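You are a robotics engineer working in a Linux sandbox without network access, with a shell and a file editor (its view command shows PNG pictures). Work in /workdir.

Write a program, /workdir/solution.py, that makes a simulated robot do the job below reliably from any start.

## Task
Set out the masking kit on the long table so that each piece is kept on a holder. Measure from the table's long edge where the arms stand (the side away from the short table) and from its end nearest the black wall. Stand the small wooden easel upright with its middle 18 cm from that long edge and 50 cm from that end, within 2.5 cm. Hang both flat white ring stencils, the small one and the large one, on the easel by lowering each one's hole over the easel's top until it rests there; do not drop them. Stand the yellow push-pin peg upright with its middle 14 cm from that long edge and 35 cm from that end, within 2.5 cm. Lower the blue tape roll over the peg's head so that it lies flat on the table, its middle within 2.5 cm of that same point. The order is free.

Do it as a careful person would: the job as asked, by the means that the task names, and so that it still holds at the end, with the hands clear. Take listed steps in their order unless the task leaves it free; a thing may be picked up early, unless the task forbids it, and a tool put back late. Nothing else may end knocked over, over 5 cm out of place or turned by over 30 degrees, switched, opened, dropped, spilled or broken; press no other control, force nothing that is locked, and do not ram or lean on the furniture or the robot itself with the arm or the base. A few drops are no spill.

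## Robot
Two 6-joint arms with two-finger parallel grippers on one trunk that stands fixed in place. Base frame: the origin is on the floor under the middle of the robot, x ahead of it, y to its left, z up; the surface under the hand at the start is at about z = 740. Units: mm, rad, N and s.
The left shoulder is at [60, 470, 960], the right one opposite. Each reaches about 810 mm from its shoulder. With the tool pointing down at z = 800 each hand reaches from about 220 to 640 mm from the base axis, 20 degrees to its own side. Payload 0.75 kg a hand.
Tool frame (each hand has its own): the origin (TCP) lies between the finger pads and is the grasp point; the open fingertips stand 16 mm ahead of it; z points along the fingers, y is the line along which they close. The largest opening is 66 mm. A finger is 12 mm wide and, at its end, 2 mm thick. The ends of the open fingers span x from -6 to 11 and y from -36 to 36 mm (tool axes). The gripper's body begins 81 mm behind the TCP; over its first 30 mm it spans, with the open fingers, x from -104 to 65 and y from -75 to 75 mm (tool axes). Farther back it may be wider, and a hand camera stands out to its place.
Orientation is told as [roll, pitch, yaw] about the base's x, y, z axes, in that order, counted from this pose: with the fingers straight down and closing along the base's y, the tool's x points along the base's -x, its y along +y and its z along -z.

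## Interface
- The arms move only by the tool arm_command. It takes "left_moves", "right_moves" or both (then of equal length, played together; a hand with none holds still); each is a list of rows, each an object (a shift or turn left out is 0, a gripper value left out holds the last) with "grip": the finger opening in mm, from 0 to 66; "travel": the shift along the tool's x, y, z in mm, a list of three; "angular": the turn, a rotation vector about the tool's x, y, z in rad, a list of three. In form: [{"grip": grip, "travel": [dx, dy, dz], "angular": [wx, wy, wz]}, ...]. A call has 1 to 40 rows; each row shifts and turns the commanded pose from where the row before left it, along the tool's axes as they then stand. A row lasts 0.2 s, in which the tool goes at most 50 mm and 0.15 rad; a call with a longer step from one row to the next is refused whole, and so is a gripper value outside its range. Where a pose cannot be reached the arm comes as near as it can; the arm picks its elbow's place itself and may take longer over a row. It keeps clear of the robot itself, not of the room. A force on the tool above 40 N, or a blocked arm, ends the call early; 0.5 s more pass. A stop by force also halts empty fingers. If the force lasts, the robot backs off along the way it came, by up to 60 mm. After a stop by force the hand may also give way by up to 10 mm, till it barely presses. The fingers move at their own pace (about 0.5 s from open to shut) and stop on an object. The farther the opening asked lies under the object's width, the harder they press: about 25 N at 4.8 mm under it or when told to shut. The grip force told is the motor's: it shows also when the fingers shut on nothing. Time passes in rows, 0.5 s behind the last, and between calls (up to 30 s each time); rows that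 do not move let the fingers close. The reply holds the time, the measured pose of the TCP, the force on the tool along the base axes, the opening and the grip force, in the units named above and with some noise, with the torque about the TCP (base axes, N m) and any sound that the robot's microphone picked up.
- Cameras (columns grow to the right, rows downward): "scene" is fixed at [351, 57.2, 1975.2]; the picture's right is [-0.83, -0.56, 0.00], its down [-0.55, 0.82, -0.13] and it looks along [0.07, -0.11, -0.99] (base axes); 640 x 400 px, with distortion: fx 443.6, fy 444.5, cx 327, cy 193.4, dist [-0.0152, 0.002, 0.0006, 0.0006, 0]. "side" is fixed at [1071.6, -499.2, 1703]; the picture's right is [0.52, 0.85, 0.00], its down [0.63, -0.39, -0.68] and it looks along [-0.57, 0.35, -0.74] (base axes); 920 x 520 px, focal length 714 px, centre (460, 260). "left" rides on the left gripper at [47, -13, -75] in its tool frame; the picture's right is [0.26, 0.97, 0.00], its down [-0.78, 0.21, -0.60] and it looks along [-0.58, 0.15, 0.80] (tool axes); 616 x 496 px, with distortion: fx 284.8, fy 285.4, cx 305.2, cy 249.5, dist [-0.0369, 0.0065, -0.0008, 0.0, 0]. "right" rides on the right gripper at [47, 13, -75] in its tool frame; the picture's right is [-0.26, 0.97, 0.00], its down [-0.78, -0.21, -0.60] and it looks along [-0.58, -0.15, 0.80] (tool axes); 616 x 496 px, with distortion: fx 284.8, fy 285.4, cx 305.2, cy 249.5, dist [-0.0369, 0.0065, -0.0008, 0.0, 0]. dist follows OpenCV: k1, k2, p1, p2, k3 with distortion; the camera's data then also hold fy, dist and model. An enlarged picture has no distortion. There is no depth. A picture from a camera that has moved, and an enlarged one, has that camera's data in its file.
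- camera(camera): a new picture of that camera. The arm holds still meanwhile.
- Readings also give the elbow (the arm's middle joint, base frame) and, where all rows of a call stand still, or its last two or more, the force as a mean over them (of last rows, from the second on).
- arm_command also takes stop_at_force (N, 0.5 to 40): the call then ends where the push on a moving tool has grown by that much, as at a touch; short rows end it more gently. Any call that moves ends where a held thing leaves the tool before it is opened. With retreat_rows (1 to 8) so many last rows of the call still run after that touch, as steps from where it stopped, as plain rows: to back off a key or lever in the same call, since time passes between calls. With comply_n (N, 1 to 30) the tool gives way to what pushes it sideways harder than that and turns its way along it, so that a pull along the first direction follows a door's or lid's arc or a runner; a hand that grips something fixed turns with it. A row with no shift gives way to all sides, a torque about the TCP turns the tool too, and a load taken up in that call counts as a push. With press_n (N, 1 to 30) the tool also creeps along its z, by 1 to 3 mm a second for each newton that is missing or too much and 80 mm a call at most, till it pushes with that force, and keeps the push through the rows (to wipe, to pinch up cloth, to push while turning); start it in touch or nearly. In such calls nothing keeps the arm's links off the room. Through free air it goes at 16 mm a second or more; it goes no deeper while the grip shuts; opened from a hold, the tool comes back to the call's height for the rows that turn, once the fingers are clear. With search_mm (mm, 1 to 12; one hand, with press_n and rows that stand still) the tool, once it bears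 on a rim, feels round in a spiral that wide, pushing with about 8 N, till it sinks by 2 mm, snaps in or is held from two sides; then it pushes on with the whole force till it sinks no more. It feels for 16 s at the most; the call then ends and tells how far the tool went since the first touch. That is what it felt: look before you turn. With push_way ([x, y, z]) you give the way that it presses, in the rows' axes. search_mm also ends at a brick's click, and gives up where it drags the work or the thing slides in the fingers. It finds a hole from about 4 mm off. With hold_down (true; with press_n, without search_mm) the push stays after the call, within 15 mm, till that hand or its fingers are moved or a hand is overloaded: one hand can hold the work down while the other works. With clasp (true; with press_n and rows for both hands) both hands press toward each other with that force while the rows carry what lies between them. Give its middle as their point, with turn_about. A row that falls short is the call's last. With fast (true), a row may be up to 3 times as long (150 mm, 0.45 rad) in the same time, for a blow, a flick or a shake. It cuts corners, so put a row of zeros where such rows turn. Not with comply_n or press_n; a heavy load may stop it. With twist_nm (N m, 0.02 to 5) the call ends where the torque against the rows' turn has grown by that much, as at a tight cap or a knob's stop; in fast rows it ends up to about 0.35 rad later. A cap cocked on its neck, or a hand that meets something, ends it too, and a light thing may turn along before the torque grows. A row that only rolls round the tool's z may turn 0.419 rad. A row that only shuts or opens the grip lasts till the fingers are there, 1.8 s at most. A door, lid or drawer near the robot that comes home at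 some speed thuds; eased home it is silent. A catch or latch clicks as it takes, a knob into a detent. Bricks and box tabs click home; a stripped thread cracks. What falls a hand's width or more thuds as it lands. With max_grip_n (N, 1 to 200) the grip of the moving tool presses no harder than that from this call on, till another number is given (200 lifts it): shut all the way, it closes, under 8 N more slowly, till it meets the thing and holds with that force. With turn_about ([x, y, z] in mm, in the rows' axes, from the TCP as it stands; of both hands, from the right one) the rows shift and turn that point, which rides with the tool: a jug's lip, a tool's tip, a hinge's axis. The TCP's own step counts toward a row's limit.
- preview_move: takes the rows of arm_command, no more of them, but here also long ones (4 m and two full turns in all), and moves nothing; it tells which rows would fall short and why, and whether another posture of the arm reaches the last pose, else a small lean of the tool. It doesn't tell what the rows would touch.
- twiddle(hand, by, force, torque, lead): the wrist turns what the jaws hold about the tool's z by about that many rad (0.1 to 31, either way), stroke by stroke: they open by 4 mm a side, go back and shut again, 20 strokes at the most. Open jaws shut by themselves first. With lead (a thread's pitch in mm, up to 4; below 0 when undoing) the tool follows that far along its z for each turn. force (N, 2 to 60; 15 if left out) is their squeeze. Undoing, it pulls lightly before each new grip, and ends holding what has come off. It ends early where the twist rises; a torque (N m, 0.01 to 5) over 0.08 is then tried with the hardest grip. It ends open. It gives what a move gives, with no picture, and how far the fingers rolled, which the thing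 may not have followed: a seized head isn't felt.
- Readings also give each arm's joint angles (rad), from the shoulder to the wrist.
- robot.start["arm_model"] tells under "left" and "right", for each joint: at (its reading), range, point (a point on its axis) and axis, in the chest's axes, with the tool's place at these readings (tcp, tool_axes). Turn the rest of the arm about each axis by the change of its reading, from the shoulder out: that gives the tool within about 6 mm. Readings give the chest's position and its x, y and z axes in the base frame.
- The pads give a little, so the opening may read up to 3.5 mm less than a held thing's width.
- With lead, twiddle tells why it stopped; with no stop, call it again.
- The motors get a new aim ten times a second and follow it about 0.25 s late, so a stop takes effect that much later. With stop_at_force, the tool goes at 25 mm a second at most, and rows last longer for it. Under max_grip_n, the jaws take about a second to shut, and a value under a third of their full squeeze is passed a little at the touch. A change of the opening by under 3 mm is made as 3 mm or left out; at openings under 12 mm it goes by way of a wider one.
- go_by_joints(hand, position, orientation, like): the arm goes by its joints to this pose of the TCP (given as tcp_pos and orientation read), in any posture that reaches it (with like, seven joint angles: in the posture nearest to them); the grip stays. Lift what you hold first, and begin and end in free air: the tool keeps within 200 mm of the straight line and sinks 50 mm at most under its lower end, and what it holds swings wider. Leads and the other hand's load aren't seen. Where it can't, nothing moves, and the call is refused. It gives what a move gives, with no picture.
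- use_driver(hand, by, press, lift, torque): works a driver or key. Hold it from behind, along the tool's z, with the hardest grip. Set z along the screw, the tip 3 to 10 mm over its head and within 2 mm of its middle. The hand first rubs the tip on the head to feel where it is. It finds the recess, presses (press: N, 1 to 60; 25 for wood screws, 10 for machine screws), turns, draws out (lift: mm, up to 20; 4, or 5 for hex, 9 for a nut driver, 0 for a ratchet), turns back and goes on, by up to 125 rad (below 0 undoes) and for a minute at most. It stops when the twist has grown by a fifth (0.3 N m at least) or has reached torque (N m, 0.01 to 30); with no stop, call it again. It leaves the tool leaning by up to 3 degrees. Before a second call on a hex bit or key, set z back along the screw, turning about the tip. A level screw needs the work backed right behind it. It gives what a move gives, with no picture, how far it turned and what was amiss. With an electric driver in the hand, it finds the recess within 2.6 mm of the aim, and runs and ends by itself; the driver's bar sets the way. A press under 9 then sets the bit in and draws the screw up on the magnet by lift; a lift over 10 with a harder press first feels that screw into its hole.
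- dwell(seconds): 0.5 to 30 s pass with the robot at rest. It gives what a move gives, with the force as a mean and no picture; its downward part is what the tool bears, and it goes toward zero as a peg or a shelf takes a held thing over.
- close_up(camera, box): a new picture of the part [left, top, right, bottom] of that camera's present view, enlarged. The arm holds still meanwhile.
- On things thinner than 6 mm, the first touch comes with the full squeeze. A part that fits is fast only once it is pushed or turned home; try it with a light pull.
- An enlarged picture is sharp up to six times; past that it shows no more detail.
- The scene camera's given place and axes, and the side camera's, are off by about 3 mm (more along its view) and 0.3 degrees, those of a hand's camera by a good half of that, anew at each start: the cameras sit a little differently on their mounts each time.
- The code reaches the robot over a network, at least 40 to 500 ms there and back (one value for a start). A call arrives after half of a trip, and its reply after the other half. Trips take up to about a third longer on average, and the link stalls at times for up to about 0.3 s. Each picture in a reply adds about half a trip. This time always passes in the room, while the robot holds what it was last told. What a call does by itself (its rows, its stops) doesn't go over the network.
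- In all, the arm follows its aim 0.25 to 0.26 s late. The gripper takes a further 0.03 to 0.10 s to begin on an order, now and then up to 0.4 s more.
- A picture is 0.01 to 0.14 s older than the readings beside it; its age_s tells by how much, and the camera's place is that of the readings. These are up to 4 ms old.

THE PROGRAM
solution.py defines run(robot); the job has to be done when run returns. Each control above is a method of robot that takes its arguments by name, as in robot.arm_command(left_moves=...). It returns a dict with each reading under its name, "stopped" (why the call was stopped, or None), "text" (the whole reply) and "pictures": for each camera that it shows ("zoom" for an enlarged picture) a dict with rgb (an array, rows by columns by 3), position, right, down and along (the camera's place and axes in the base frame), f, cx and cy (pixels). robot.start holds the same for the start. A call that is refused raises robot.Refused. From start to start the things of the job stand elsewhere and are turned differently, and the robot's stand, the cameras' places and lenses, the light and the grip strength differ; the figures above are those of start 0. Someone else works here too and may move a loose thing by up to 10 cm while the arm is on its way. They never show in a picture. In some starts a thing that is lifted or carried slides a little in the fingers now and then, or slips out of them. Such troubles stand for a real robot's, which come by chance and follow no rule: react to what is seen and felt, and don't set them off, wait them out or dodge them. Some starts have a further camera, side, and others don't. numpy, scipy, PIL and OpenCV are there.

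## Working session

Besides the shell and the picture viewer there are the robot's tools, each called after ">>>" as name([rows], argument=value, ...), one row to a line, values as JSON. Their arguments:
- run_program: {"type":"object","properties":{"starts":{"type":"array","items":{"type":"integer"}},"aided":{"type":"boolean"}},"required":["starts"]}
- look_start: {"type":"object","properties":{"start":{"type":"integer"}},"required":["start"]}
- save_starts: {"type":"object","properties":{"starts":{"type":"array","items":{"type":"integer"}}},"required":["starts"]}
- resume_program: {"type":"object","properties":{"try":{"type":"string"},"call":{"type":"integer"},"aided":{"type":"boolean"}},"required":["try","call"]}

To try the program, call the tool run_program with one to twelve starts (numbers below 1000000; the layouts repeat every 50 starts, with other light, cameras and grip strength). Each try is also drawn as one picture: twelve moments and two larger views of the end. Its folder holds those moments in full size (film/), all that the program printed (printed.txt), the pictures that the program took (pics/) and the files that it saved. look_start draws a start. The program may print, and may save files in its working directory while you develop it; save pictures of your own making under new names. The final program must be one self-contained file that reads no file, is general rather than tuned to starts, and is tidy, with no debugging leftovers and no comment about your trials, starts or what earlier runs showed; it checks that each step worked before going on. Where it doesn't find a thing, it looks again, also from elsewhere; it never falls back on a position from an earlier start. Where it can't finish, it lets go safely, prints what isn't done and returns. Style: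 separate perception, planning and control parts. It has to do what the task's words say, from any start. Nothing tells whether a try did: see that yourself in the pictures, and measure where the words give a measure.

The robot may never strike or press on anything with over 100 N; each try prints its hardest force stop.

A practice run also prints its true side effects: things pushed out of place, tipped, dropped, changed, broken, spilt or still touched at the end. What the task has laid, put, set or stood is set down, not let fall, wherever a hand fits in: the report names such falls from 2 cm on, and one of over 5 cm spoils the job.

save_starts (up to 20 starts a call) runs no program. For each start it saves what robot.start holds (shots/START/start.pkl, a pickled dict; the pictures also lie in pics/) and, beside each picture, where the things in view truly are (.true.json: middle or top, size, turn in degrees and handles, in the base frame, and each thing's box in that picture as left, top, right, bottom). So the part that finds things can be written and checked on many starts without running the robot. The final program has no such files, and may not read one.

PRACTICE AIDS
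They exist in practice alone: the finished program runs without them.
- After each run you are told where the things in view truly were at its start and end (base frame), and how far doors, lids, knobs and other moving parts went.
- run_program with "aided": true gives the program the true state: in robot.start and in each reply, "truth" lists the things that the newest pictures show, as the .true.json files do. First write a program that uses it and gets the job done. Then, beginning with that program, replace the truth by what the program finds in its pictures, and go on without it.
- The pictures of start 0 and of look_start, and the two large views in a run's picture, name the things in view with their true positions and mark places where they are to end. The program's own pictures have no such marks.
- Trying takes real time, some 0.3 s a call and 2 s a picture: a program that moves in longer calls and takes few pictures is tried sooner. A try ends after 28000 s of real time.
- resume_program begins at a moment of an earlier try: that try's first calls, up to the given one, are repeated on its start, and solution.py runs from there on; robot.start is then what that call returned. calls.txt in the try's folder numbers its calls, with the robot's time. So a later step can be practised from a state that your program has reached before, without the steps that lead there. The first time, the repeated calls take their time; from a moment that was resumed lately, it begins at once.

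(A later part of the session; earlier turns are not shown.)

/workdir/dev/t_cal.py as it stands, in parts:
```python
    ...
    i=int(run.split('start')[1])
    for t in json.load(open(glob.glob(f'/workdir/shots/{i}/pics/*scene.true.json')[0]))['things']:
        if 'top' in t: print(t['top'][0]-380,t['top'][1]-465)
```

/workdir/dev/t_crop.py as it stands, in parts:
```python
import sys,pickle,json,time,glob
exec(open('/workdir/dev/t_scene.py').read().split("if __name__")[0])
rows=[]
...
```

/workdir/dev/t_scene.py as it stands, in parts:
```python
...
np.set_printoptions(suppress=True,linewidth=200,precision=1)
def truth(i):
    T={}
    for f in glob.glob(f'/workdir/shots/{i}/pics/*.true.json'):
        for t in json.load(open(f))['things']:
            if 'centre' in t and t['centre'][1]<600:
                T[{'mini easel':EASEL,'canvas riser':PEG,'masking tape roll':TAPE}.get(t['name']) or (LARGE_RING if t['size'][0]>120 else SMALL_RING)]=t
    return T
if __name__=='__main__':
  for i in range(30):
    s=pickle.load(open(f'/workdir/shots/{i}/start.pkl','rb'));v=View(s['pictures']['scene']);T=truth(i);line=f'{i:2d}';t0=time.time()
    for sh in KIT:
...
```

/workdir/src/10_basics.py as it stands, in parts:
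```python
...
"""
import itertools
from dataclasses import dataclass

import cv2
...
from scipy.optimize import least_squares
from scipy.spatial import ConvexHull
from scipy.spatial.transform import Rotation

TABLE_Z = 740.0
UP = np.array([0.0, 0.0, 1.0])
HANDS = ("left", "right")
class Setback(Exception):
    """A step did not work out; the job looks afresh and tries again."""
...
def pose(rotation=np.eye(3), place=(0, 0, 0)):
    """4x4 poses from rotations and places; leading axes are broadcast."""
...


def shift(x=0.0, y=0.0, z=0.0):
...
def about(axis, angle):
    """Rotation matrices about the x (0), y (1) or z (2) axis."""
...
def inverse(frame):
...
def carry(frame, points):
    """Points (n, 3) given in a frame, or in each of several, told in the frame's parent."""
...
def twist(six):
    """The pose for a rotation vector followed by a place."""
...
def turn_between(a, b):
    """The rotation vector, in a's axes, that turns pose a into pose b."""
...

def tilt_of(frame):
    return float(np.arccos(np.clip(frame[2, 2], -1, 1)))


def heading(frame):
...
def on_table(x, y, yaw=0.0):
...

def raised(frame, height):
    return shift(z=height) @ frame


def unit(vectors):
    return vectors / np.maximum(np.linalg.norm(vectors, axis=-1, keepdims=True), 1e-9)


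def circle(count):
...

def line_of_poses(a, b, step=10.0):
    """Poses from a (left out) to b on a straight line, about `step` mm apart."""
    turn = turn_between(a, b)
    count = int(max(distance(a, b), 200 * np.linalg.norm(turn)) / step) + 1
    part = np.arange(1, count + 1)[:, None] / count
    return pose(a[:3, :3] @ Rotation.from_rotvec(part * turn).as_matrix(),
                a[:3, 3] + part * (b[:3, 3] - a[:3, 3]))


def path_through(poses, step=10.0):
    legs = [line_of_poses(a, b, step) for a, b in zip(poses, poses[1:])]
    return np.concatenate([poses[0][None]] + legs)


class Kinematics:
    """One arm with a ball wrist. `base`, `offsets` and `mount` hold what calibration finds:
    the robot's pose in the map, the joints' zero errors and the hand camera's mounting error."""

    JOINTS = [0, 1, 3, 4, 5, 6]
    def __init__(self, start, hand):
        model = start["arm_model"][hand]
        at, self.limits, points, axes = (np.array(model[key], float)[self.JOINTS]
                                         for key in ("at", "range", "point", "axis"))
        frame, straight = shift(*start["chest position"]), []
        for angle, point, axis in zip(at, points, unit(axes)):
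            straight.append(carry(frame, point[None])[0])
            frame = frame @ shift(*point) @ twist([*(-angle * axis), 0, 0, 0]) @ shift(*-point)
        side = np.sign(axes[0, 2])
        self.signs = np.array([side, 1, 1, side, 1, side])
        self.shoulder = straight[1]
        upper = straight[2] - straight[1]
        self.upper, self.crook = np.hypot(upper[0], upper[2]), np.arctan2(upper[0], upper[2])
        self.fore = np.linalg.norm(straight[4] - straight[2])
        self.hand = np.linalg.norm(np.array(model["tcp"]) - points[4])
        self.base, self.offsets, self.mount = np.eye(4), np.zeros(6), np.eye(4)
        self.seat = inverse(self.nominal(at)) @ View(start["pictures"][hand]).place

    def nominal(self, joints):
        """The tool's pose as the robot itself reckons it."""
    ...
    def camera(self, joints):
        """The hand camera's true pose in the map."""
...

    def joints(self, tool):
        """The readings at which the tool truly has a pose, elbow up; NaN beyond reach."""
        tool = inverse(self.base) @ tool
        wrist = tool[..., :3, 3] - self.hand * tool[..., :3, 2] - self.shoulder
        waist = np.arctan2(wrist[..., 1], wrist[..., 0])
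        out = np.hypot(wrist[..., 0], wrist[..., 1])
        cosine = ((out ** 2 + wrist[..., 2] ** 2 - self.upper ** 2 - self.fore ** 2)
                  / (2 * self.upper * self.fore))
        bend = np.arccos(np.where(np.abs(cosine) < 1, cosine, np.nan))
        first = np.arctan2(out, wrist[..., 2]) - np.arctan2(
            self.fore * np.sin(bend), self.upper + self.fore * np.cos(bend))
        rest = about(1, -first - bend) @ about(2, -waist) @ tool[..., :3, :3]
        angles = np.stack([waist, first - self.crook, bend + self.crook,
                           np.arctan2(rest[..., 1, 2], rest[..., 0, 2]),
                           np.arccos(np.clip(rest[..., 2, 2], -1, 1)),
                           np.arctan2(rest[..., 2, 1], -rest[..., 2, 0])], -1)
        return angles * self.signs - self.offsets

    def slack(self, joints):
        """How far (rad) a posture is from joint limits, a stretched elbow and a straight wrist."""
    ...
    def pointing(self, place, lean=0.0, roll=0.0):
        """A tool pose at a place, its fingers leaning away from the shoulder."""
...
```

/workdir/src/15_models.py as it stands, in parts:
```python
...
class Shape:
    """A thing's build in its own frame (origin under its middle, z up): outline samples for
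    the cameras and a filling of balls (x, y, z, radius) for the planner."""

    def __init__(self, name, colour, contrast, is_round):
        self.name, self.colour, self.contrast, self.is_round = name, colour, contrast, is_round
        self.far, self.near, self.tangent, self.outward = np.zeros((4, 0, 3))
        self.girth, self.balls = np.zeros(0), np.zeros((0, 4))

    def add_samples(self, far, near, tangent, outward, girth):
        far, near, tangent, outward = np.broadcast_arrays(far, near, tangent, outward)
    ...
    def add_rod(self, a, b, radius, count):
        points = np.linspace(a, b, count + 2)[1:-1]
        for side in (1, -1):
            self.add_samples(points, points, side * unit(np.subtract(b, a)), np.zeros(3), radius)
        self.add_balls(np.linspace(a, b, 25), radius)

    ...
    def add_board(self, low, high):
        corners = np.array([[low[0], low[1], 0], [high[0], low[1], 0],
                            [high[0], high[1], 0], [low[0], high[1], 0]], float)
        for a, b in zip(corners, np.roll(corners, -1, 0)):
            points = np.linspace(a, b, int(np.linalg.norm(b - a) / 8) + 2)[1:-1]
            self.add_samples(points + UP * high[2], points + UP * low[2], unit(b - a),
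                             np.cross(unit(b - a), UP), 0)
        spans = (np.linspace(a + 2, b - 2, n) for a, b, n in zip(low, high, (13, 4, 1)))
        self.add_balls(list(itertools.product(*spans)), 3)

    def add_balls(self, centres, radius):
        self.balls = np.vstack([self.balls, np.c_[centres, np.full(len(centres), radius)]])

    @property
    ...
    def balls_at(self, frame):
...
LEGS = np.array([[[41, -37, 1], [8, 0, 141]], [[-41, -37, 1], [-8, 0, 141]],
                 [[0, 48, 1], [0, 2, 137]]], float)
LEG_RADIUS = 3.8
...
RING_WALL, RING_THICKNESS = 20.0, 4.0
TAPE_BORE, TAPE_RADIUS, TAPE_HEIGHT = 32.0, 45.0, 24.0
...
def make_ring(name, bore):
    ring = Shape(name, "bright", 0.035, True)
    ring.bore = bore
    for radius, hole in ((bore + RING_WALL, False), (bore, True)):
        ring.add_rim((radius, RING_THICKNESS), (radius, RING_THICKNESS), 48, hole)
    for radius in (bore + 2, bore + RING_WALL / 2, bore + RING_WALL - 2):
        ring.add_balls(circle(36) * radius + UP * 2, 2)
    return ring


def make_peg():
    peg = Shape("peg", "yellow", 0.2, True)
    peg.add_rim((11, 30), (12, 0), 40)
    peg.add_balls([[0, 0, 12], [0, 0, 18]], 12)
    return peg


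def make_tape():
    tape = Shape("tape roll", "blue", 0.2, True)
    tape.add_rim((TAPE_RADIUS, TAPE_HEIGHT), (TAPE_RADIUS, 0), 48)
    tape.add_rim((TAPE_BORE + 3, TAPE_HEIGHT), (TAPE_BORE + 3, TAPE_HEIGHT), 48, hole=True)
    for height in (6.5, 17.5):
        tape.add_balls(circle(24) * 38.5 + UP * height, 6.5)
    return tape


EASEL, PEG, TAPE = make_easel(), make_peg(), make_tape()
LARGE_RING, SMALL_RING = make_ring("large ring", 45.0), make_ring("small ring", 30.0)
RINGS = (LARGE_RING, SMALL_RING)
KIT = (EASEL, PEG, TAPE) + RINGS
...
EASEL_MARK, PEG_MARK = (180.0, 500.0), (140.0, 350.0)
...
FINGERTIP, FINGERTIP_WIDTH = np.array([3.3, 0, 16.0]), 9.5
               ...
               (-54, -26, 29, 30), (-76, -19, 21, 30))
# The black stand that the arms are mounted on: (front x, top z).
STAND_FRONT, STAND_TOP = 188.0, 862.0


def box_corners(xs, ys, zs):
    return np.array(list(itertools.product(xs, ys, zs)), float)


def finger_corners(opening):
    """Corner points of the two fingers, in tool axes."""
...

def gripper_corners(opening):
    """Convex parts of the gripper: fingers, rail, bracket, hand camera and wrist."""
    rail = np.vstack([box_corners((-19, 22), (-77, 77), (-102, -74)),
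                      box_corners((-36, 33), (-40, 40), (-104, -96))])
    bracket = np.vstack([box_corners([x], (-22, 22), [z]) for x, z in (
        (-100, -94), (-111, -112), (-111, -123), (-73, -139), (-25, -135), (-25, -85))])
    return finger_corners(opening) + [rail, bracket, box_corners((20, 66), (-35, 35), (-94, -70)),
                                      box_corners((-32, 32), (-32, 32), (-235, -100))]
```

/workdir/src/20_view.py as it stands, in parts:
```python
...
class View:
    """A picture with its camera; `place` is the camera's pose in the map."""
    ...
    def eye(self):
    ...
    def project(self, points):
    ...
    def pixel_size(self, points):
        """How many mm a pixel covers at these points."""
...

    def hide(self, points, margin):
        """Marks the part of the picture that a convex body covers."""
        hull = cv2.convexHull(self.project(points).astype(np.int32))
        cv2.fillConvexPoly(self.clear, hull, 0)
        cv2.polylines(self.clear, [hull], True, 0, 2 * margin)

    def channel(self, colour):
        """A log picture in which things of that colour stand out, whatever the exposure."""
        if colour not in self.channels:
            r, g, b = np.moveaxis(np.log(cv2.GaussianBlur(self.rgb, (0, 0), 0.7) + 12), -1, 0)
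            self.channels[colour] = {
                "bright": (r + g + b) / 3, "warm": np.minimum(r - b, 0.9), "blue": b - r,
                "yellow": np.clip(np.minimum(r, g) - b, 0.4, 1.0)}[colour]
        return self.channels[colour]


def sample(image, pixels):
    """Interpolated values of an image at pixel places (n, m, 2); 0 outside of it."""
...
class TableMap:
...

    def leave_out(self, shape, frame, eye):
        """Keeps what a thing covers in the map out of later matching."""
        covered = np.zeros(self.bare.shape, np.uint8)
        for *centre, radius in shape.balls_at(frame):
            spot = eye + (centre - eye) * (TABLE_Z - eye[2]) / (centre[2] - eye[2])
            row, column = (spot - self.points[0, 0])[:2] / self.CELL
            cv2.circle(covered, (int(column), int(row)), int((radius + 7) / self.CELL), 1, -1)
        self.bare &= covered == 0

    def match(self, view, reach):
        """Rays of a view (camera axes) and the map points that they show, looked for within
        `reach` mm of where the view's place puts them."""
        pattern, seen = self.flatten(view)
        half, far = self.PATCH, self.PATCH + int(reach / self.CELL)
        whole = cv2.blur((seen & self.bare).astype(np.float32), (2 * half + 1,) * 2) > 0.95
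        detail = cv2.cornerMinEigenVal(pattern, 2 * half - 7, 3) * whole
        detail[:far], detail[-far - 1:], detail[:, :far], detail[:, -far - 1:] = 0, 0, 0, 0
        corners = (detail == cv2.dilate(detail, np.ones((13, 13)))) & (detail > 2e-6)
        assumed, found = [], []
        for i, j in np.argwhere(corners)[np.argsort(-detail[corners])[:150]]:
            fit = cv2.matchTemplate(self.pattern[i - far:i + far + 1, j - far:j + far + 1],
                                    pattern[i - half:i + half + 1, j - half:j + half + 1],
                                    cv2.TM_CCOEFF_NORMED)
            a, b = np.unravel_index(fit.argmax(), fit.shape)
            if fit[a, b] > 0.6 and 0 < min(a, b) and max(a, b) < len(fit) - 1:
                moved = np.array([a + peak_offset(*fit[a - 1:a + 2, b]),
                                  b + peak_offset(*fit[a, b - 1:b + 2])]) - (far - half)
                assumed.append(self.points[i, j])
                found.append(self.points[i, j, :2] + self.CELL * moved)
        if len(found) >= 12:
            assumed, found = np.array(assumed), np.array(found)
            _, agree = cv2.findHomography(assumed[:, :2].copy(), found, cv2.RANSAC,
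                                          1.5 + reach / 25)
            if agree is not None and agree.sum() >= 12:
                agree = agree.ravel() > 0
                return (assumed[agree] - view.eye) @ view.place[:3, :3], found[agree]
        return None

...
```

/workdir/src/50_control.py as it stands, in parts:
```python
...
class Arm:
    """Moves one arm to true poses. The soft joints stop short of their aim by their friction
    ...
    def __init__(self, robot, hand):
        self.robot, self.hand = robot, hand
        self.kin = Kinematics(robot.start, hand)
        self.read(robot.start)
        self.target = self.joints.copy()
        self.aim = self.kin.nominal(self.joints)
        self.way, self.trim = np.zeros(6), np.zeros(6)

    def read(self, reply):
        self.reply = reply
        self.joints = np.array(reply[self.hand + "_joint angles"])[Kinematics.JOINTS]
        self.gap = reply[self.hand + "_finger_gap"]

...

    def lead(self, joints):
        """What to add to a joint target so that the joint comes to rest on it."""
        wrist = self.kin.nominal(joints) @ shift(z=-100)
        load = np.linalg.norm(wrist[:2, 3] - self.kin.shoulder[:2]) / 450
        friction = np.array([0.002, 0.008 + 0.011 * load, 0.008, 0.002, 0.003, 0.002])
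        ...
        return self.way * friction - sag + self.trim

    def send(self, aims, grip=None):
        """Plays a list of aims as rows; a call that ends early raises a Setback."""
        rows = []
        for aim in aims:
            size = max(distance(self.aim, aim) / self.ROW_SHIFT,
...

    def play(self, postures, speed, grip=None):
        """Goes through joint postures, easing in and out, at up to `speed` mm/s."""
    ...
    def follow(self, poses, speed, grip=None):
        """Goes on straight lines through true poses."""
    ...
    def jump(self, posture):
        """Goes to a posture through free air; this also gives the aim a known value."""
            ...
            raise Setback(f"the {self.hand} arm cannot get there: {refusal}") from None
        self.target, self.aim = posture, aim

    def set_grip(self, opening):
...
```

View /workdir/viz/a.png

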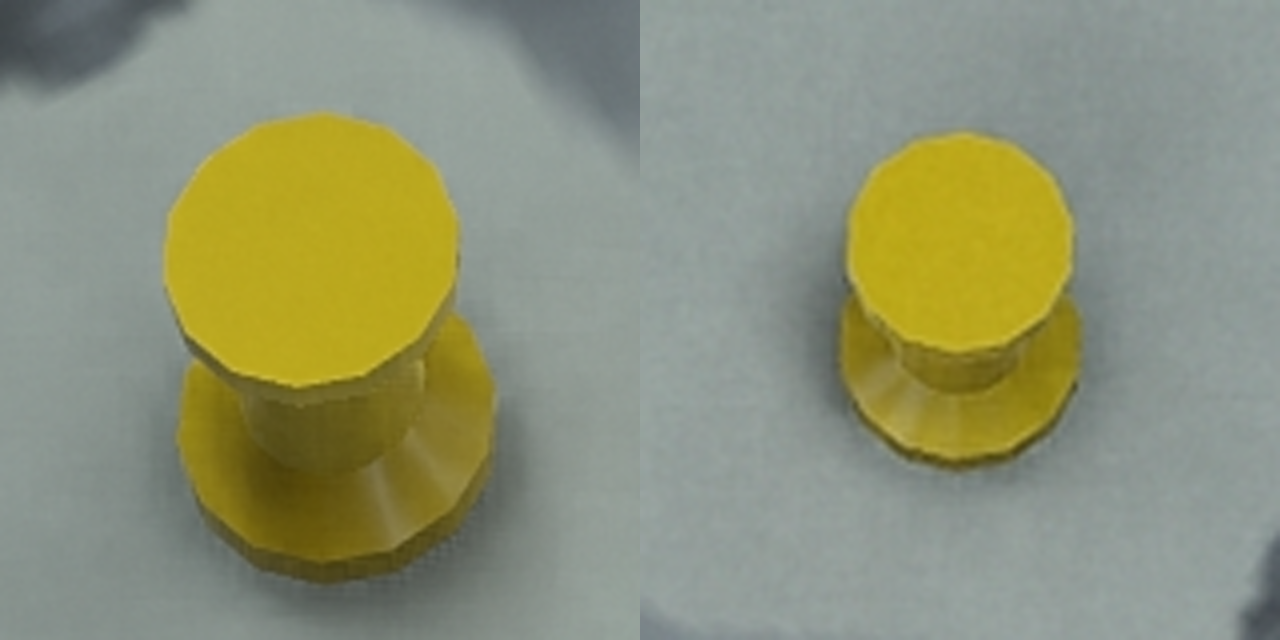

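```bash
cd /workdir; python - <<'EOF'
import re
p='src/10_basics.py';s=open(p).read()
s=s.replace('''import itertools
from dataclasses import dataclass
''','''import copy
import functools
import itertools
from dataclasses import dataclass
''').replace("from scipy.spatial import ConvexHull\n","from scipy.spatial import ConvexHull, KDTree\n")
s=s.replace('''def raised(frame, height):
    return shift(z=height) @ frame
''','''def raised(frame, height):
    return pose(place=np.multiply.outer(height, UP)) @ frame


def levelled(frame):
    return on_table(*frame[:2, 3], heading(frame))
''')
s=s.replace('''def tilt_of(frame):''','''def apart(a, b):
    """The distance of two poses as seen from above."""
    return float(np.linalg.norm(a[:2, 3] - b[:2, 3]))


def tilt_of(frame):''')
s=s.replace('''def path_through(poses, step=10.0):
    legs = [line_of_poses(a, b, step) for a, b in zip(poses, poses[1:])]
    return np.concatenate([poses[0][None]] + legs)
''','''def path_through(poses, step=10.0):
    legs = [line_of_poses(a, b, step) for a, b in zip(poses, poses[1:])]
    return np.concatenate([poses[0][None]] + legs)


def tool_reading(reply, hand):
    turn = Rotation.from_euler("xyz", reply[hand + "_orientation"]).as_matrix()
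    return pose(turn @ about(1, np.pi), reply[hand + "_tcp_pos"])
''')
s=s.replace('''        self.seat = inverse(self.nominal(at)) @ View(start["pictures"][hand]).place
''','''        self.seat = inverse(tool_reading(start, hand)) @ View(start["pictures"][hand]).place
''')
s=s.replace('''    def joints(self, tool):
        """The readings at which the tool truly has a pose, elbow up; NaN beyond reach."""
        tool = inverse(self.base) @ tool
        wrist''','''    def joints(self, tool):
        """The joint readings at which the tool truly has a pose."""
        return self.solve(inverse(self.base) @ tool) - self.offsets

    def solve(self, tool):
        """The joints for a pose as the robot reckons it, elbow up; NaN beyond reach."""
        wrist''')
s=s.replace("return angles * self.signs - self.offsets","return angles * self.signs")
open(p,'w').write(s)

p='src/15_models.py';s=open(p).read()
s=s.replace('''    the cameras and a filling of balls (x, y, z, radius) for the planner."""''','''    the cameras, and convex pieces filled with balls (x, y, z, radius)."""''')
s=s.replace('''        self.girth, self.balls = np.zeros(0), np.zeros((0, 4))
''','''        self.girth, self.balls, self.pieces = np.zeros(0), np.zeros((0, 4)), []
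''')
s=s.replace("self.add_balls(np.linspace(a, b, 25), radius)","self.add_piece(np.linspace(a, b, 48), radius)")
s=s.replace("self.add_balls(list(itertools.product(*spans)), 3)","self.add_piece(box_corners(*spans), 2.5)")
s=s.replace("zip(low, high, (13, 4, 1)))","zip(low, high, (17, 5, 1)))").replace("np.linspace(a + 2, b - 2, n)","np.linspace(a + 2.5, b - 2.5, n)")
s=s.replace('''    def add_balls(self, centres, radius):
        self.balls = np.vstack([self.balls, np.c_[centres, np.full(len(centres), radius)]])
''','''    def add_band(self, radii, heights, radius):
        """A flat ring's body, sector by sector."""
        spokes = circle(24)
        for pair in zip(spokes, np.roll(spokes, 1, 0)):
            self.add_piece([spoke * r + UP * z for spoke in pair for r in radii for z in heights],
                           radius)

    def add_piece(self, centres, radius):
        self.pieces.append((np.array(centres, float), radius))
        balls = np.c_[centres, np.full(len(centres), radius)]
        self.balls = np.unique(np.vstack([self.balls, balls]), axis=0)
''')
s=s.replace('''    for radius in (bore + 2, bore + RING_WALL / 2, bore + RING_WALL - 2):
        ring.add_balls(circle(36) * radius + UP * 2, 2)
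''','''    ring.add_band((bore + 2, bore + RING_WALL - 2), [2], 2)
''')
s=s.replace("peg.add_balls([[0, 0, 12], [0, 0, 18]], 12)","peg.add_piece(np.vstack([circle(8) * 8 + UP * height for height in (4, 26)]), 4)")
s=s.replace('''    for height in (6.5, 17.5):
        tape.add_balls(circle(24) * 38.5 + UP * height, 6.5)
''','''    tape.add_band([38.5], (6.5, 17.5), 6.5)
''')
box='''def box_corners(xs, ys, zs):
    return np.array(list(itertools.product(xs, ys, zs)), float)


'''
s=s.replace(box,'')
s=s.replace('''# The black stand that the arms are mounted on: (front x, top z).
STAND_FRONT, STAND_TOP = 188.0, 862.0
''','''# The slab that the arms are mounted on, in the robot's frame.
STAND = box_corners((-200, 188), (-620, 620), (800, 862))
''')
s=s.replace('''def gripper_corners(opening):''','''@functools.cache
def gripper_corners(opening):''')
open(p,'w').write(s)
p='src/10_basics.py';s=open(p).read()
s=s.replace("def line_of_poses(",box+"def line_of_poses(")
open(p,'w').write(s)

p='src/20_view.py';s=open(p).read()
s=s.replace('''    def hide(self, points, margin):
        """Marks the part of the picture that a convex body covers."""
        hull = cv2.convexHull(self.project(points).astype(np.int32))
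        cv2.fillConvexPoly(self.clear, hull, 0)
        cv2.polylines(self.clear, [hull], True, 0, 2 * margin)
''','''    def hide(self, points, margin):
        """Marks the part of the picture that a convex body covers, and `margin` mm around it."""
        hull = cv2.convexHull(self.project(points).round().astype(np.int32))
        width = 2 * margin / max(np.median(self.pixel_size(points)), 0.2)
        cv2.fillConvexPoly(self.clear, hull, 0)
        cv2.polylines(self.clear, [hull], True, 0, int(width) + 1)

    def without(self, things):
        """The same view with the given things (shape: pose) hidden."""
        view = copy.copy(self)
        view.clear = self.clear.copy()
        for shape, frame in things.items():
            for centres, radius in shape.pieces:
                view.hide(carry(frame, centres), radius + 1.5)
        return view
''')
a=s.index("    def leave_out");b=s.index("    def match")
s=s[:a]+'''    def leave_out(self, things, view):
        """Keeps what the things cover in the map out of later matching."""
        clear = sample(view.without(things).clear, view.project(self.points)) > 0.99
        self.bare &= cv2.erode(clear.astype(np.uint8), np.ones((5, 5))) > 0

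'''+s[b:]
open(p,'w').write(s)
EOF
cat > src/35_cameras.py <<'EOF'


class Cameras:
    """Takes pictures and hides the robot's own body in them."""

    def __init__(self, robot, arms):
        self.robot, self.arms = robot, arms
        self.lens = View(robot.start["pictures"]["scene"])

    def masked(self, picture):
        view = View(picture)
        view.hide(carry(self.arms[0].kin.base, STAND), 3)
        for arm in self.arms:
            for part in arm.body():
                view.hide(part, 4)
        return view

    def overview(self):
        return self.masked(self.robot.camera(camera="scene")["pictures"]["scene"])

    def enlarged(self, point, span):
        """The scene camera's view of at least `span` mm around a point."""
        size = np.array(self.lens.rgb.shape[1::-1])
        box = size * np.clip(2 * span / self.lens.pixel_size(point) / size[1], 1 / 6, 1)
        corner = np.clip(self.lens.project(point) - box / 2, 0, size - box)
        reply = self.robot.close_up(camera="scene", box=np.r_[corner, corner + box].astype(int).tolist())
        return self.masked(reply["pictures"]["zoom"])

    def close_view(self, shape, frame):
        return self.enlarged(frame[:3, 3] + frame[:3, 2] * shape.height / 3, shape.radius + 35)

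    def hand_view(self, arm):
        """The picture of an arm's camera; its `joints` are the arm's at that moment."""
        view = View(self.robot.camera(camera=arm.hand)["pictures"][arm.hand])
        view.joints = arm.kin.solve(view.place @ inverse(arm.kin.seat))
        view.place = arm.kin.camera(view.joints)
        for finger in finger_corners(arm.gap):
            view.hide(carry(arm.kin.tool(view.joints), finger), 1.5)
        return view
EOF
cat > src/40_planning.py <<'EOF'


# ======================================================================================
# Planning
# ======================================================================================

CARRY_HEIGHT = 25.0     # things travel this low wherever the way is free
APPROACH = 70.0         # the hand comes and goes this far along its fingers
RELEASE = 9.0           # the fingers open by this much to let go
SPINS = pose(about(2, np.radians(np.arange(0, 360, 15))))


@dataclass
class Hold:
    frame: np.ndarray   # the tool's pose in the thing's frame
    width: float        # what the fingers close on
    opening: float      # their opening on the way there
    cost: float


@dataclass
class Move:
    """A thing and the poses in which it may be let go."""
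    shape: Shape
    goals: np.ndarray
    costs: np.ndarray
    entry: float        # the height above the table from which it is lowered
    base: Shape = None  # the thing that it is lowered over


@dataclass
class Plan:
    arm: "Arm"
    hold: Hold
    start: np.ndarray   # the thing's pose, for round things turned to suit the hold


def grasp_pose(point, closing, pointing, pad):
    """The tool pose that has the point `pad` of its own at a point of the thing."""
    turn = np.stack([np.cross(closing, pointing), closing, pointing], -1)
    return pose(turn, point - turn @ pad)


def leaning(closing, degrees):
    """The fingers' direction: as near to straight down as may be, then turned about `closing`."""
    down = unit(closing * closing[2] - UP)
    return np.cos(np.radians(degrees)) * down + np.sin(np.radians(degrees)) * np.cross(closing, down)


def wall_holds(radius, width, floor, leans):
    """Holds across a ring's wall, with the fingers' lowest corner `floor` above its underside."""
    for lean, closing in itertools.product(leans, ([1.0, 0, 0], [-1.0, 0, 0])):
        closing = np.array(closing)
        pad = FINGERTIP + [np.sign(lean) * 3, 0, 0]
        frame = grasp_pose([radius, 0, 0], closing, leaning(closing, lean), pad)
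        lowest = carry(frame, finger_corners(width)[0])[:, 2].min()
        yield Hold(raised(frame, floor - lowest), width, width + 24, abs(lean) / 15)


def peg_holds():
    closing = np.array([0, 1.0, 0])
    for lean in (0, 20, -20, 35, -35, 50, -50):
        frame = grasp_pose([0, 0, 28], closing, leaning(closing, lean), [3.5, 0, 0])
        yield Hold(frame, 22, 50, abs(lean) / 20)


def easel_holds():
    """Holds across the top of the front legs, and on a single leg from outside."""
    for lean, closing in itertools.product((0, 20, -20, 40, -40), ([1.0, 0, 0], [-1.0, 0, 0])):
        closing = np.array(closing)
        frame = grasp_pose([0, -2.5, 131], closing, leaning(closing, lean), [3.5, 0, 6])
        yield Hold(frame, 30, 58, TOP_COST + abs(lean) / 20)
    for (foot, top), swing, lean, side in itertools.product(
            LEGS, (0, 25, -25), (35, 50, 65), (1, -1)):
        along = unit(top - foot)
        closing = Rotation.from_rotvec(along * np.radians(swing)).apply(unit(np.cross(along, UP)))
        point = foot + along * (90 - foot[2]) / along[2]
        frame = grasp_pose(point, side * closing, leaning(closing, LEG_SIGN * lean), [3.5, 0, 8])
        yield Hold(frame, 2 * LEG_RADIUS, 24, LEG_COST + abs(lean - 45) / 20 + abs(swing) / 25)


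TOP_COST, LEG_COST, LEG_SIGN, RING_LEANS = 0, 1, 1, (0, 15, -15, 30, -30)


@functools.cache
def holds_for(shape):
    if shape in RINGS:
        holds = wall_holds(shape.bore + RING_WALL / 2, RING_WALL, 0, RING_LEANS)
    elif shape is TAPE:
        holds = wall_holds((TAPE_BORE + TAPE_RADIUS) / 2, TAPE_RADIUS - TAPE_BORE, 7,
                           (0, 15, -15, 30, -30))
    else:
        holds = peg_holds() if shape is PEG else easel_holds()
    return sorted(holds, key=lambda hold: hold.cost)


@functools.cache
def gripper_planes(opening):
    return [np.unique(ConvexHull(part).equations.round(4), axis=0).astype(np.float32)
            for part in gripper_corners(opening)]


def gripper_gap(tools, opening, balls):
    """For each tool pose, the least room between the gripper and the balls."""
    middles = carry(tools, np.array([[0, 0, -90.0]])).reshape(-1, 3)
    balls = balls[KDTree(middles).query(balls[:, :3])[0] < 190]
    local = carry(inverse(tools), balls[:, :3]).astype(np.float32)
    gaps = [(local @ planes[:, :3].T + planes[:, 3]).max(-1) - balls[:, 3]
            for planes in gripper_planes(round(opening))]
    return np.min(gaps, axis=(0, -1), initial=40)


def load_gap(frames, load, balls):
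    """For each pose of a carried thing, the least room between it and the balls."""
    spans, nearest = KDTree(balls[:, :3]).query(carry(frames, load[:, :3]))
    return (spans - balls[nearest, 3] - load[:, 3]).min(-1)


def height_of(frames, load):
    """How far the lowest point of a thing is above the table."""
    return (carry(frames, load[:, :3])[..., 2] - load[:, 3]).min(-1) - TABLE_Z


def crowding(gap, wanted, least):
    """A cost for having less room than wanted."""
    return np.where(gap > least, 4 * (np.maximum(wanted - gap, 0) / (wanted - least)) ** 2, np.inf)


def withdrawal(tools):
    """The tool poses between a grasp and the free air behind it."""
    return tools[..., None, :, :] @ pose(place=np.outer([0, 15, 40, APPROACH], -UP))


def rides_on_easel(things, shape):
    return (shape in RINGS and shape in things and EASEL in things
            and apart(things[shape], things[EASEL]) < 22 and things[shape][2, 3] > TABLE_Z + 12)


class Planner:
    """Finds holds, goal poses and routes for one move among the other things."""

    def __init__(self, arms, things, move):
        self.arms, self.move, self.frame = arms, move, things[move.shape]
        carried = [move.shape] + [ring for ring in RINGS
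                                  if move.shape is EASEL and rides_on_easel(things, ring)]
        self.load = np.vstack([shape.balls_at(inverse(self.frame) @ things[shape])
                               for shape in carried])
        (_, _, low), (front, side, high) = STAND[0], STAND[-1]
        stand = box_corners([front - 15], np.arange(-side, side, 20), (low + 15, high - 15))
        stand = np.c_[carry(arms[0].kin.base, stand), np.full(len(stand), 15)]
        self.others = np.vstack([stand] + [shape.balls_at(frame) for shape, frame in things.items()
                                           if shape not in carried])

    def hand_costs(self, arm, tools, opening):
        """The cost of each run of tool poses (runs, poses, 4, 4) in reach and room."""
        postures = arm.kin.joints(tools)
        costs = crowding(arm.kin.slack(postures).min(-1), 0.35, 0.04)
        costs[~(np.abs(np.diff(postures, axis=1)).max((1, 2)) < 1.5)] = np.inf
        free = np.isfinite(costs)
        if free.any():
            body = carry(tools[free], np.vstack(gripper_corners(round(opening))[2:]))
            costs[free] += (crowding(gripper_gap(tools[free], opening, self.others).min(-1), 12, 2)
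                            + crowding(body[..., 2].min((1, 2)) - TABLE_Z, 25, 10))
        return costs

    def pick_costs(self, arm, hold, starts):
        tools = starts @ hold.frame
        run = np.concatenate([withdrawal(tools)[:, ::-1], raised(tools, CARRY_HEIGHT)[:, None]], 1)
        own = gripper_gap(withdrawal(hold.frame), hold.opening, self.load).min()
        return self.hand_costs(arm, run, hold.opening) + crowding(own, 6, 2)

    def put_costs(self, arm, hold):
        goals = self.move.goals
        rise = np.outer(self.move.entry - height_of(goals, self.load), np.linspace(1, 0.1, 7))
        descent = raised(goals[:, None], rise)
        run = np.concatenate([descent @ hold.frame, withdrawal(goals @ hold.frame)], 1)
        return self.move.costs + self.hand_costs(arm, run, hold.width + RELEASE)

    def route(self, arm, hold, start, goal):
        """The thing's poses from `start` to the point from which it is lowered to `goal`."""
        sideways = unit(np.cross(UP, goal[:3, 3] - start[:3, 3]))
        turn = turn_between(start, goal)
        for level, detour, way in itertools.product(
                (CARRY_HEIGHT, 55, EASEL.height + 30), (0, 60, -60, 130, -130), (0, 1)):
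            half = twist([*(turn / 2 - way * np.pi * unit(turn)), 0, 0, 0])
            via = pose((start @ half)[:3, :3], (start + goal)[:3, 3] / 2 + detour * sideways)
            path = path_through([start, via, goal])
            to_go = np.linalg.norm(path[:, :2, 3] - goal[:2, 3], axis=1)
            climb = self.move.entry - 1.5 * np.maximum(to_go - self.move.shape.radius - 40, 0)
            path = raised(path, np.maximum(level, climb) - height_of(path, self.load))
            path = np.concatenate([line_of_poses(start, path[0]), path])
            postures = arm.kin.joints(path @ hold.frame)
            if arm.kin.slack(postures).min() < 0.02 or np.abs(np.diff(postures, axis=0)).max() > 0.6:
                continue
            room = np.minimum(load_gap(path, self.load, self.others),
                              gripper_gap(path @ hold.frame, hold.width, self.others))
            if room.min() > min(12, room[0] - 1, room[-1] - 1):
                return path
        return None

    def delivery(self, arm, hold, start):
        """The best goal for a held thing and the route to it."""
        costs = self.put_costs(arm, hold)
        now = arm.kin.joints(start @ hold.frame)
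        costs += 0.3 * np.nan_to_num(np.abs(arm.kin.joints(self.move.goals @ hold.frame) - now).max(-1))
        for index in np.argsort(costs)[:6]:
            if np.isfinite(costs[index]):
                path = self.route(arm, hold, start, self.move.goals[index])
                if path is not None:
                    return self.move.goals[index], path
        return None

    def plan(self):
        """The best arm and hold, or None where the move cannot be made now."""
        clear = load_gap(self.move.goals, self.load, self.others) > (-4 if self.move.base else 15)
        self.move.costs = np.where(clear, self.move.costs, np.inf)
        starts = self.frame @ SPINS if self.move.shape.is_round else self.frame[None]
        options = []
        for hold, arm in itertools.product(holds_for(self.move.shape), self.arms):
            picks = self.pick_costs(arm, hold, starts)
            if np.isfinite(picks).any():
                puts = self.put_costs(arm, hold)
                end = arm.kin.joints(self.move.goals[puts.argmin()] @ hold.frame)
                travel = np.abs(arm.kin.joints(starts @ hold.frame) - end).max(-1)
                costs = hold.cost + picks + puts.min() + 0.3 * np.nan_to_num(travel)
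                options += [(costs[i], Plan(arm, hold, starts[i])) for i in np.argsort(costs)[:3]
                            if np.isfinite(costs[i])]
        for _, plan in sorted(options, key=lambda option: option[0])[:12]:
            if self.delivery(plan.arm, plan.hold, raised(plan.start, CARRY_HEIGHT)):
                return plan
        return None


def ring_seats(ring, balls, axis):
    """For each way of turning and tilting a ring, the lowest pose to which it can be lowered
    over the balls around an upright axis."""
    turns = np.concatenate([SPINS[:, :3, :3] @ about(1, np.radians(tilt)) for tilt in (0, 8, 16, 24)])
    centres = axis + box_corners(np.arange(-12, 13, 1.5), np.arange(-12, 13, 1.5), [0])[:, :2]
    across = balls[:, :2] - centres[:, None]
    seats = []
    for turn in turns:
        slope = across @ turn[:2, 2] / turn[2, 2]
        radial = np.sqrt((across ** 2).sum(-1) + slope ** 2)
        under = (radial > ring.bore - balls[:, 3]) & (radial < ring.bore + RING_WALL + balls[:, 3])
        heights = np.where(under, balls[:, 2] + slope + 0.7 * balls[:, 3], TABLE_Z).max(-1)
        best = (heights + 0.1 * np.linalg.norm(centres - axis, axis=1)).argmin()
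        seats.append(pose(turn, [*centres[best], heights[best]]))
    return np.array(seats)


def hanging_move(ring, things):
    balls = np.vstack([shape.balls_at(frame) for shape, frame in things.items()
                       if shape is EASEL or (shape is not ring and rides_on_easel(things, shape))])
    seats = ring_seats(ring, balls, things[EASEL][:2, 3])
    settling = seats[:, 2, 3] - seats[:, 2, 3].min()
    return Move(ring, seats, settling / 5 + 3 * np.arccos(seats[:, 2, 2]), EASEL.height + 18, EASEL)


def tape_move(things):
    """The roll goes down a little off the peg's axis, which leaves room for the inner finger."""
    goals = on_table(*things[PEG][:2, 3]) @ SPINS @ shift(5)
    return Move(TAPE, goals, np.zeros(len(goals)), PEG.height + 18, PEG)


def standing_move(shape, spot):
    return Move(shape, spot @ SPINS, np.zeros(len(SPINS)), CARRY_HEIGHT)


class Agenda:
    """Knows the wanted end state and tells what is still to do."""

    TOLERANCE = 15.0

    def __init__(self, corner):
        self.corner = corner
        self.marks = {EASEL: corner @ shift(*EASEL_MARK), PEG: corner @ shift(*PEG_MARK)}

    def is_done(self, things, shape):
        if shape not in things:
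            return False
        if shape in RINGS:
            return rides_on_easel(things, shape)
        frame = things[shape]
        if shape is TAPE:
            return (PEG in things and apart(frame, things[PEG]) < TAPE_BORE - PEG.radius + 2
                    and apart(frame, self.marks[PEG]) < self.TOLERANCE + 5)
        return tilt_of(frame) < 0.1 and apart(frame, self.marks[shape]) < self.TOLERANCE

    def undone(self, things):
        return [shape for shape in KIT if not self.is_done(things, shape)]

    def move_for(self, things, shape):
        if shape in self.marks:
            return standing_move(shape, self.marks[shape])
        return tape_move(things) if shape is TAPE else hanging_move(shape, things)

    def moves(self, things):
        """The moves whose turn has come, in the order in which to try them."""
        undone = self.undone(things)
        needs = {TAPE: [PEG], LARGE_RING: [EASEL], SMALL_RING: [EASEL, LARGE_RING]}
        for shape in undone:
            if shape in things and not set(needs.get(shape, [])) & set(undone):
                yield self.move_for(things, shape)
EOF
python - <<'EOF'
p='/workdir/src/50_control.py';s=open(p).read()
s=s.replace('''        self.joints = np.array(reply[self.hand + "_joint angles"])[Kinematics.JOINTS]
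''','''        self.joints = self.kin.solve(tool_reading(reply, self.hand))
''')
s=s.replace('''    def lead(self, joints):''','''    def body(self):
        """The convex parts of the arm as it stands."""
        cube = box_corners(*[(-35, 35)] * 3)
        shoulder, elbow = carry(self.kin.base, np.array([self.kin.shoulder,
                                                         self.reply[self.hand + "_elbow"]]))
        wrist = (self.tool @ shift(z=-self.kin.hand))[:3, 3]
        return ([carry(self.tool, part) for part in gripper_corners(round(self.gap))]
                + [np.vstack([elbow + cube, end + cube]) for end in (shoulder, wrist)])

    def lead(self, joints):''')
s=s.rstrip()+'''

    def park(self):
        """Clears the scene camera's view of the table."""
        if not self.parked:
            side = np.sign(self.kin.shoulder[1])
            self.jump(self.kin.solve(self.kin.pointing(self.kin.shoulder + [160, 250 * side, 70])))
            self.parked = True

    def above(self, posture):
        """The same posture with the whole arm swung up from the shoulder."""
        tool = self.kin.nominal(posture)
        reach = np.linalg.norm(tool[:2, 3] - self.kin.shoulder[:2])
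        return posture - np.eye(6)[1] * np.clip((TABLE_Z + 240 - tool[2, 3]) / reach, 0, 0.7)

    def reach(self, tool, grip):
        """Comes down from above to a pose in free air."""
        posture = self.kin.joints(tool)
        self.play([self.above(posture)], 400, grip)
        self.play([posture], 150)

    def rise(self):
        self.play([self.above(self.target)], 200)

    def touch_down(self):
        """Goes on downward in small steps until the table holds the tool back."""
        heights = [self.tool[2, 3]]
        for _ in range(10):
            self.follow([raised(self.kin.tool(self.target), -2)], 30)
            heights.append(self.tool[2, 3])
            if len(heights) > 3 and heights[-4] - heights[-1] < 1.5:
                return
        raise Setback("the table was not felt")
'''
s=s.replace('''        self.way, self.trim = np.zeros(6), np.zeros(6)

''','''        self.way, self.trim, self.parked = np.zeros(6), np.zeros(6), False

''',1)
s=s.replace('''        rows = []
        for aim in aims:''','''        rows, self.parked = [], False
        for aim in aims:''')
s=s.replace("        self.target, self.aim = posture, aim\n","        self.target, self.aim, self.parked = posture, aim, False\n")
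open(p,'w').write(s)
EOF
cat > dev/t_plan.py <<'EOF'
import sys,pickle,json,time,glob
exec(''.join(open(f).read() for f in sorted(glob.glob('/workdir/src/[1-5]*.py'))))
exec('def truth'+open('/workdir/dev/t_scene.py').read().split('def truth')[1].split('if __name__')[0])
np.set_printoptions(suppress=True,linewidth=200,precision=1)
class R: pass
def setup(i):
    r=R();r.start=pickle.load(open(f'/workdir/shots/{i}/start.pkl','rb'))
    arms=[Arm(r,h) for h in HANDS]
    things={s:on_table(*t['centre'][:2],np.radians(t['yaw'])) for s,t in truth(i).items()}
    for t in json.load(open(glob.glob(f'/workdir/shots/{i}/pics/*scene.true.json')[0]))['things']:
        if 'top' in t: corner=on_table(t['top'][0]-380,t['top'][1]-465)
    return arms,things,Agenda(corner)
if __name__=='__main__':
  for i in map(int,sys.argv[1:]):
    arms,things,ag=setup(i);print('start',i)
    for n in range(8):
        t0=time.time()
        for move in ag.moves(things):
            pl=Planner(arms,things,move);plan=pl.plan()
            if plan: break
            print('   no plan',move.shape.name)
        else: print('   undone',[s.name for s in ag.undone(things)]);break
        goal,path=pl.delivery(plan.arm,plan.hold,raised(plan.start,25))
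        T0,T1=plan.start@plan.hold.frame,goal@plan.hold.frame
        k=[j for j,g in enumerate(move.goals) if g is goal or np.allclose(g,goal)][0]
        print(f'  {move.shape.name:10s} {plan.arm.hand:5s} w{plan.hold.width:4.0f} hc{plan.hold.cost:.1f} pick{pl.pick_costs(plan.arm,plan.hold,plan.start[None])[0]:.1f} put{pl.put_costs(plan.arm,plan.hold)[k]:.1f} lean {180-np.degrees(tilt_of(T0)):.0f}/{180-np.degrees(tilt_of(T1)):.0f} tilt {np.degrees(tilt_of(goal)):.0f} z {goal[2,3]-740:.0f} hmax {height_of(path,pl.load).max():.0f} n{len(path)} yaw {np.degrees(heading(goal)):.0f}',plan.arm.kin.joints(T0),plan.arm.kin.joints(T1),f'{time.time()-t0:.1f}s')
        things[move.shape]=goal if move.shape not in RINGS else pose(place=[*things[EASEL][:2,3],740+(40 if move.shape is LARGE_RING else 78)])
EOF
python - <<'EOF'
import sys;sys.argv=['x']
exec(open('/workdir/dev/t_plan.py').read().split("if __name__")[0])
for h in holds_for(EASEL):
    print(h.width,round(h.cost,1),h.frame[:3,3],h.frame[:3,2].round(2),gripper_gap(withdrawal(h.frame),h.opening,EASEL.balls).min().round(1))
for s in (PEG,TAPE,SMALL_RING):
  for h in holds_for(s):
    print(s.name,h.width,round(h.cost,1),h.frame[:3,3],h.frame[:3,2].round(2),gripper_gap(withdrawal(h.frame),h.opening,s.balls).min().round(1),carry(h.frame,FINGERTIP[None]))
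EOF
```

```text
Traceback (most recent call last):
  File "<stdin>", line 2, in <module>
  File "<string>", line 3
    exec('def truth'+open('/workdir/dev/t_scene.py').read().split('def truth')[1].split('
                                                                                        ^
SyntaxError: unterminated string literal (detected at line 3)
```

```bash
cd /workdir; cat > dev/lib.py <<'EOF'
import sys,pickle,json,time,glob
exec(compile(''.join(open(f).read() for f in sorted(glob.glob('/workdir/src/*.py'))),'/tmp/all.py','exec'))
open('/tmp/all.py','w').write(''.join(open(f).read() for f in sorted(glob.glob('/workdir/src/*.py'))))
np.set_printoptions(suppress=True,linewidth=200,precision=1)
def truth(i):
    T={}
    for f in glob.glob(f'/workdir/shots/{i}/pics/*.true.json'):
        for t in json.load(open(f))['things']:
            if 'centre' in t and t['centre'][1]<600:
                T[{'mini easel':EASEL,'canvas riser':PEG,'masking tape roll':TAPE}.get(t['name']) or (LARGE_RING if t['size'][0]>120 else SMALL_RING)]=t
    return T
class R: pass
def true_corner(i):
    for t in json.load(open(glob.glob(f'/workdir/shots/{i}/pics/*scene.true.json')[0]))['things']:
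        if 'top' in t: return on_table(t['top'][0]-380,t['top'][1]-465)
def setup(i):
    r=R();r.start=pickle.load(open(f'/workdir/shots/{i}/start.pkl','rb'))
    arms=[Arm(r,h) for h in HANDS]
    things={s:on_table(*t['centre'][:2],np.radians(t['yaw'])) for s,t in truth(i).items()}
    return arms,things,Agenda(true_corner(i))
EOF
python - <<'EOF'
s=open('/workdir/dev/t_plan.py').read()
open('/workdir/dev/t_plan.py','w').write("exec(open('/workdir/dev/lib.py').read())\nif __name__"+s.rsplit("if __name__",1)[1])
EOF
python - <<'EOF'
exec(open('/workdir/dev/lib.py').read())
for h in holds_for(EASEL):
    if h.cost<1.6: print(h.width,round(h.cost,1),h.frame[:3,3],h.frame[:3,2].round(2),gripper_gap(withdrawal(h.frame),h.opening,EASEL.balls).min().round(1))
for s in (PEG,TAPE,SMALL_RING):
  for h in holds_for(s):
    print(s.name,h.width,round(h.cost,1),h.frame[:3,3],h.frame[:3,2].round(2),gripper_gap(withdrawal(h.frame),h.opening,s.balls).min().round(1),carry(h.frame,FINGERTIP[None]))
EOF
```

```text
30 0.0 [  0.  -6. 137.] [ 0.  0. -1.] 9.5
30 0.0 [  0.   1. 137.] [-0.  0. -1.] 9.5
30 1.0 [  0.   -7.8 135.4] [ 0.   0.3 -0.9] 9.4
30 1.0 [  0.    2.8 135.4] [-0.  -0.3 -0.9] 9.7
30 1.0 [  0.   -3.7 137.8] [ 0.  -0.3 -0.9] 9.7
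30 1.0 [  0.   -1.3 137.8] [ 0.   0.3 -0.9] 9.5
7.6 1.2 [ 25.6 -19.7  92.5] [-0.5  0.6 -0.6] 8.2
7.6 1.2 [ 22.6 -16.4  97.8] [-0.5  0.6 -0.6] 8.2
7.6 1.2 [-25.6 -19.7  92.5] [ 0.5  0.6 -0.6] 8.2
7.6 1.2 [-22.6 -16.4  97.8] [ 0.5  0.6 -0.6] 8.2
7.6 1.2 [ 0.  26.3 92.5] [-0.  -0.8 -0.6] 8.2
7.6 1.2 [ 0.  21.8 97.8] [-0.  -0.8 -0.6] 8.2
7.6 1.5 [ 25.  -19.   94.5] [-0.4  0.4 -0.8] 8.2
7.6 1.5 [ 21.2 -14.8  98.6] [-0.4  0.4 -0.8] 8.2
7.6 1.5 [-25.  -19.   94.5] [ 0.4  0.4 -0.8] 8.2
7.6 1.5 [-21.2 -14.8  98.6] [ 0.4  0.4 -0.8] 8.2
7.6 1.5 [ 0.  25.4 94.5] [-0.  -0.6 -0.8] 8.2
7.6 1.5 [ 0.  19.6 98.6] [-0.  -0.6 -0.8] 8.2
peg 22 0.0 [ 3.5  0.  28. ] [ 0.  0. -1.] 13.0 [[ 0.2  0.  12. ]]
peg 22 1.0 [ 3.3  0.  26.8] [-0.3  0.  -0.9] 13.0 [[-5.3  0.  12.9]]
peg 22 1.0 [ 3.3  0.  29.2] [ 0.3  0.  -0.9] 13.0 [[ 5.7  0.  13. ]]
peg 22 1.8 [ 2.9  0.  26. ] [-0.6  0.  -0.8] 13.0 [[-9.   0.  14.8]]
peg 22 1.8 [ 2.9  0.  30. ] [ 0.6  0.  -0.8] 13.0 [[ 9.3  0.  15. ]]
peg 22 2.5 [ 2.2  0.  25.3] [-0.8  0.  -0.6] 13.0 [[-12.1   0.   17.6]]
peg 22 2.5 [ 2.2  0.  30.7] [ 0.8  0.  -0.6] 13.0 [[12.4  0.  17.9]]
tape roll 13.0 0.0 [38.5 -3.3 23. ] [ 0.  0. -1.] 6.8 [[38.5  0.   7. ]]
tape roll 13.0 0.0 [38.5  3.3 23. ] [ 0.  0. -1.] 6.8 [[38.5  0.   7. ]]
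tape roll 13.0 1.0 [ 38.5 -10.2  23. ] [ 0.   0.3 -1. ] 3.3 [[38.5 -2.9  8.4]]
tape roll 13.0 1.0 [38.5 10.2 23. ] [ 0.  -0.3 -1. ] 3.3 [[38.5  2.9  8.4]]
tape roll 13.0 1.0 [38.5  3.9 24.7] [ 0.  -0.3 -1. ] 3.7 [[38.5  2.9  8.3]]
tape roll 13.0 1.0 [38.5 -3.9 24.7] [ 0.   0.3 -1. ] 3.7 [[38.5 -2.9  8.3]]
tape roll 13.0 2.0 [ 38.5 -13.5  21.9] [ 0.   0.5 -0.9] 0.7 [[38.5 -2.6  9.7]]
tape roll 13.0 2.0 [38.5 13.5 21.9] [ 0.  -0.5 -0.9] 0.7 [[38.5  2.6  9.7]]
tape roll 13.0 2.0 [38.5  7.7 25.1] [ 0.  -0.5 -0.9] 0.7 [[38.5  2.6  9.6]]
tape roll 13.0 2.0 [38.5 -7.7 25.1] [ 0.   0.5 -0.9] 0.7 [[38.5 -2.6  9.6]]
small ring 20.0 0.0 [40.  -3.3 16. ] [ 0.  0. -1.] 7.7 [[40.  0.  0.]]
small ring 20.0 0.0 [40.   3.3 16. ] [ 0.  0. -1.] 7.7 [[40.  0.  0.]]
small ring 20.0 1.0 [ 40.  -10.2  16. ] [ 0.   0.3 -1. ] 7.7 [[40.  -2.9  1.4]]
small ring 20.0 1.0 [40.  10.2 16. ] [ 0.  -0.3 -1. ] 7.7 [[40.   2.9  1.4]]
small ring 20.0 1.0 [40.   3.9 17.7] [ 0.  -0.3 -1. ] 7.7 [[40.   2.9  1.3]]
small ring 20.0 1.0 [40.  -3.9 17.7] [ 0.   0.3 -1. ] 7.7 [[40.  -2.9  1.3]]
small ring 20.0 2.0 [ 40.  -13.5  14.9] [ 0.   0.5 -0.9] 6.5 [[40.  -2.6  2.7]]
small ring 20.0 2.0 [40.  13.5 14.9] [ 0.  -0.5 -0.9] 6.5 [[40.   2.6  2.7]]
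small ring 20.0 2.0 [40.   7.7 18.1] [ 0.  -0.5 -0.9] 6.7 [[40.   2.6  2.6]]
small ring 20.0 2.0 [40.  -7.7 18.1] [ 0.   0.5 -0.9] 6.7 [[40.  -2.6  2.6]]
```

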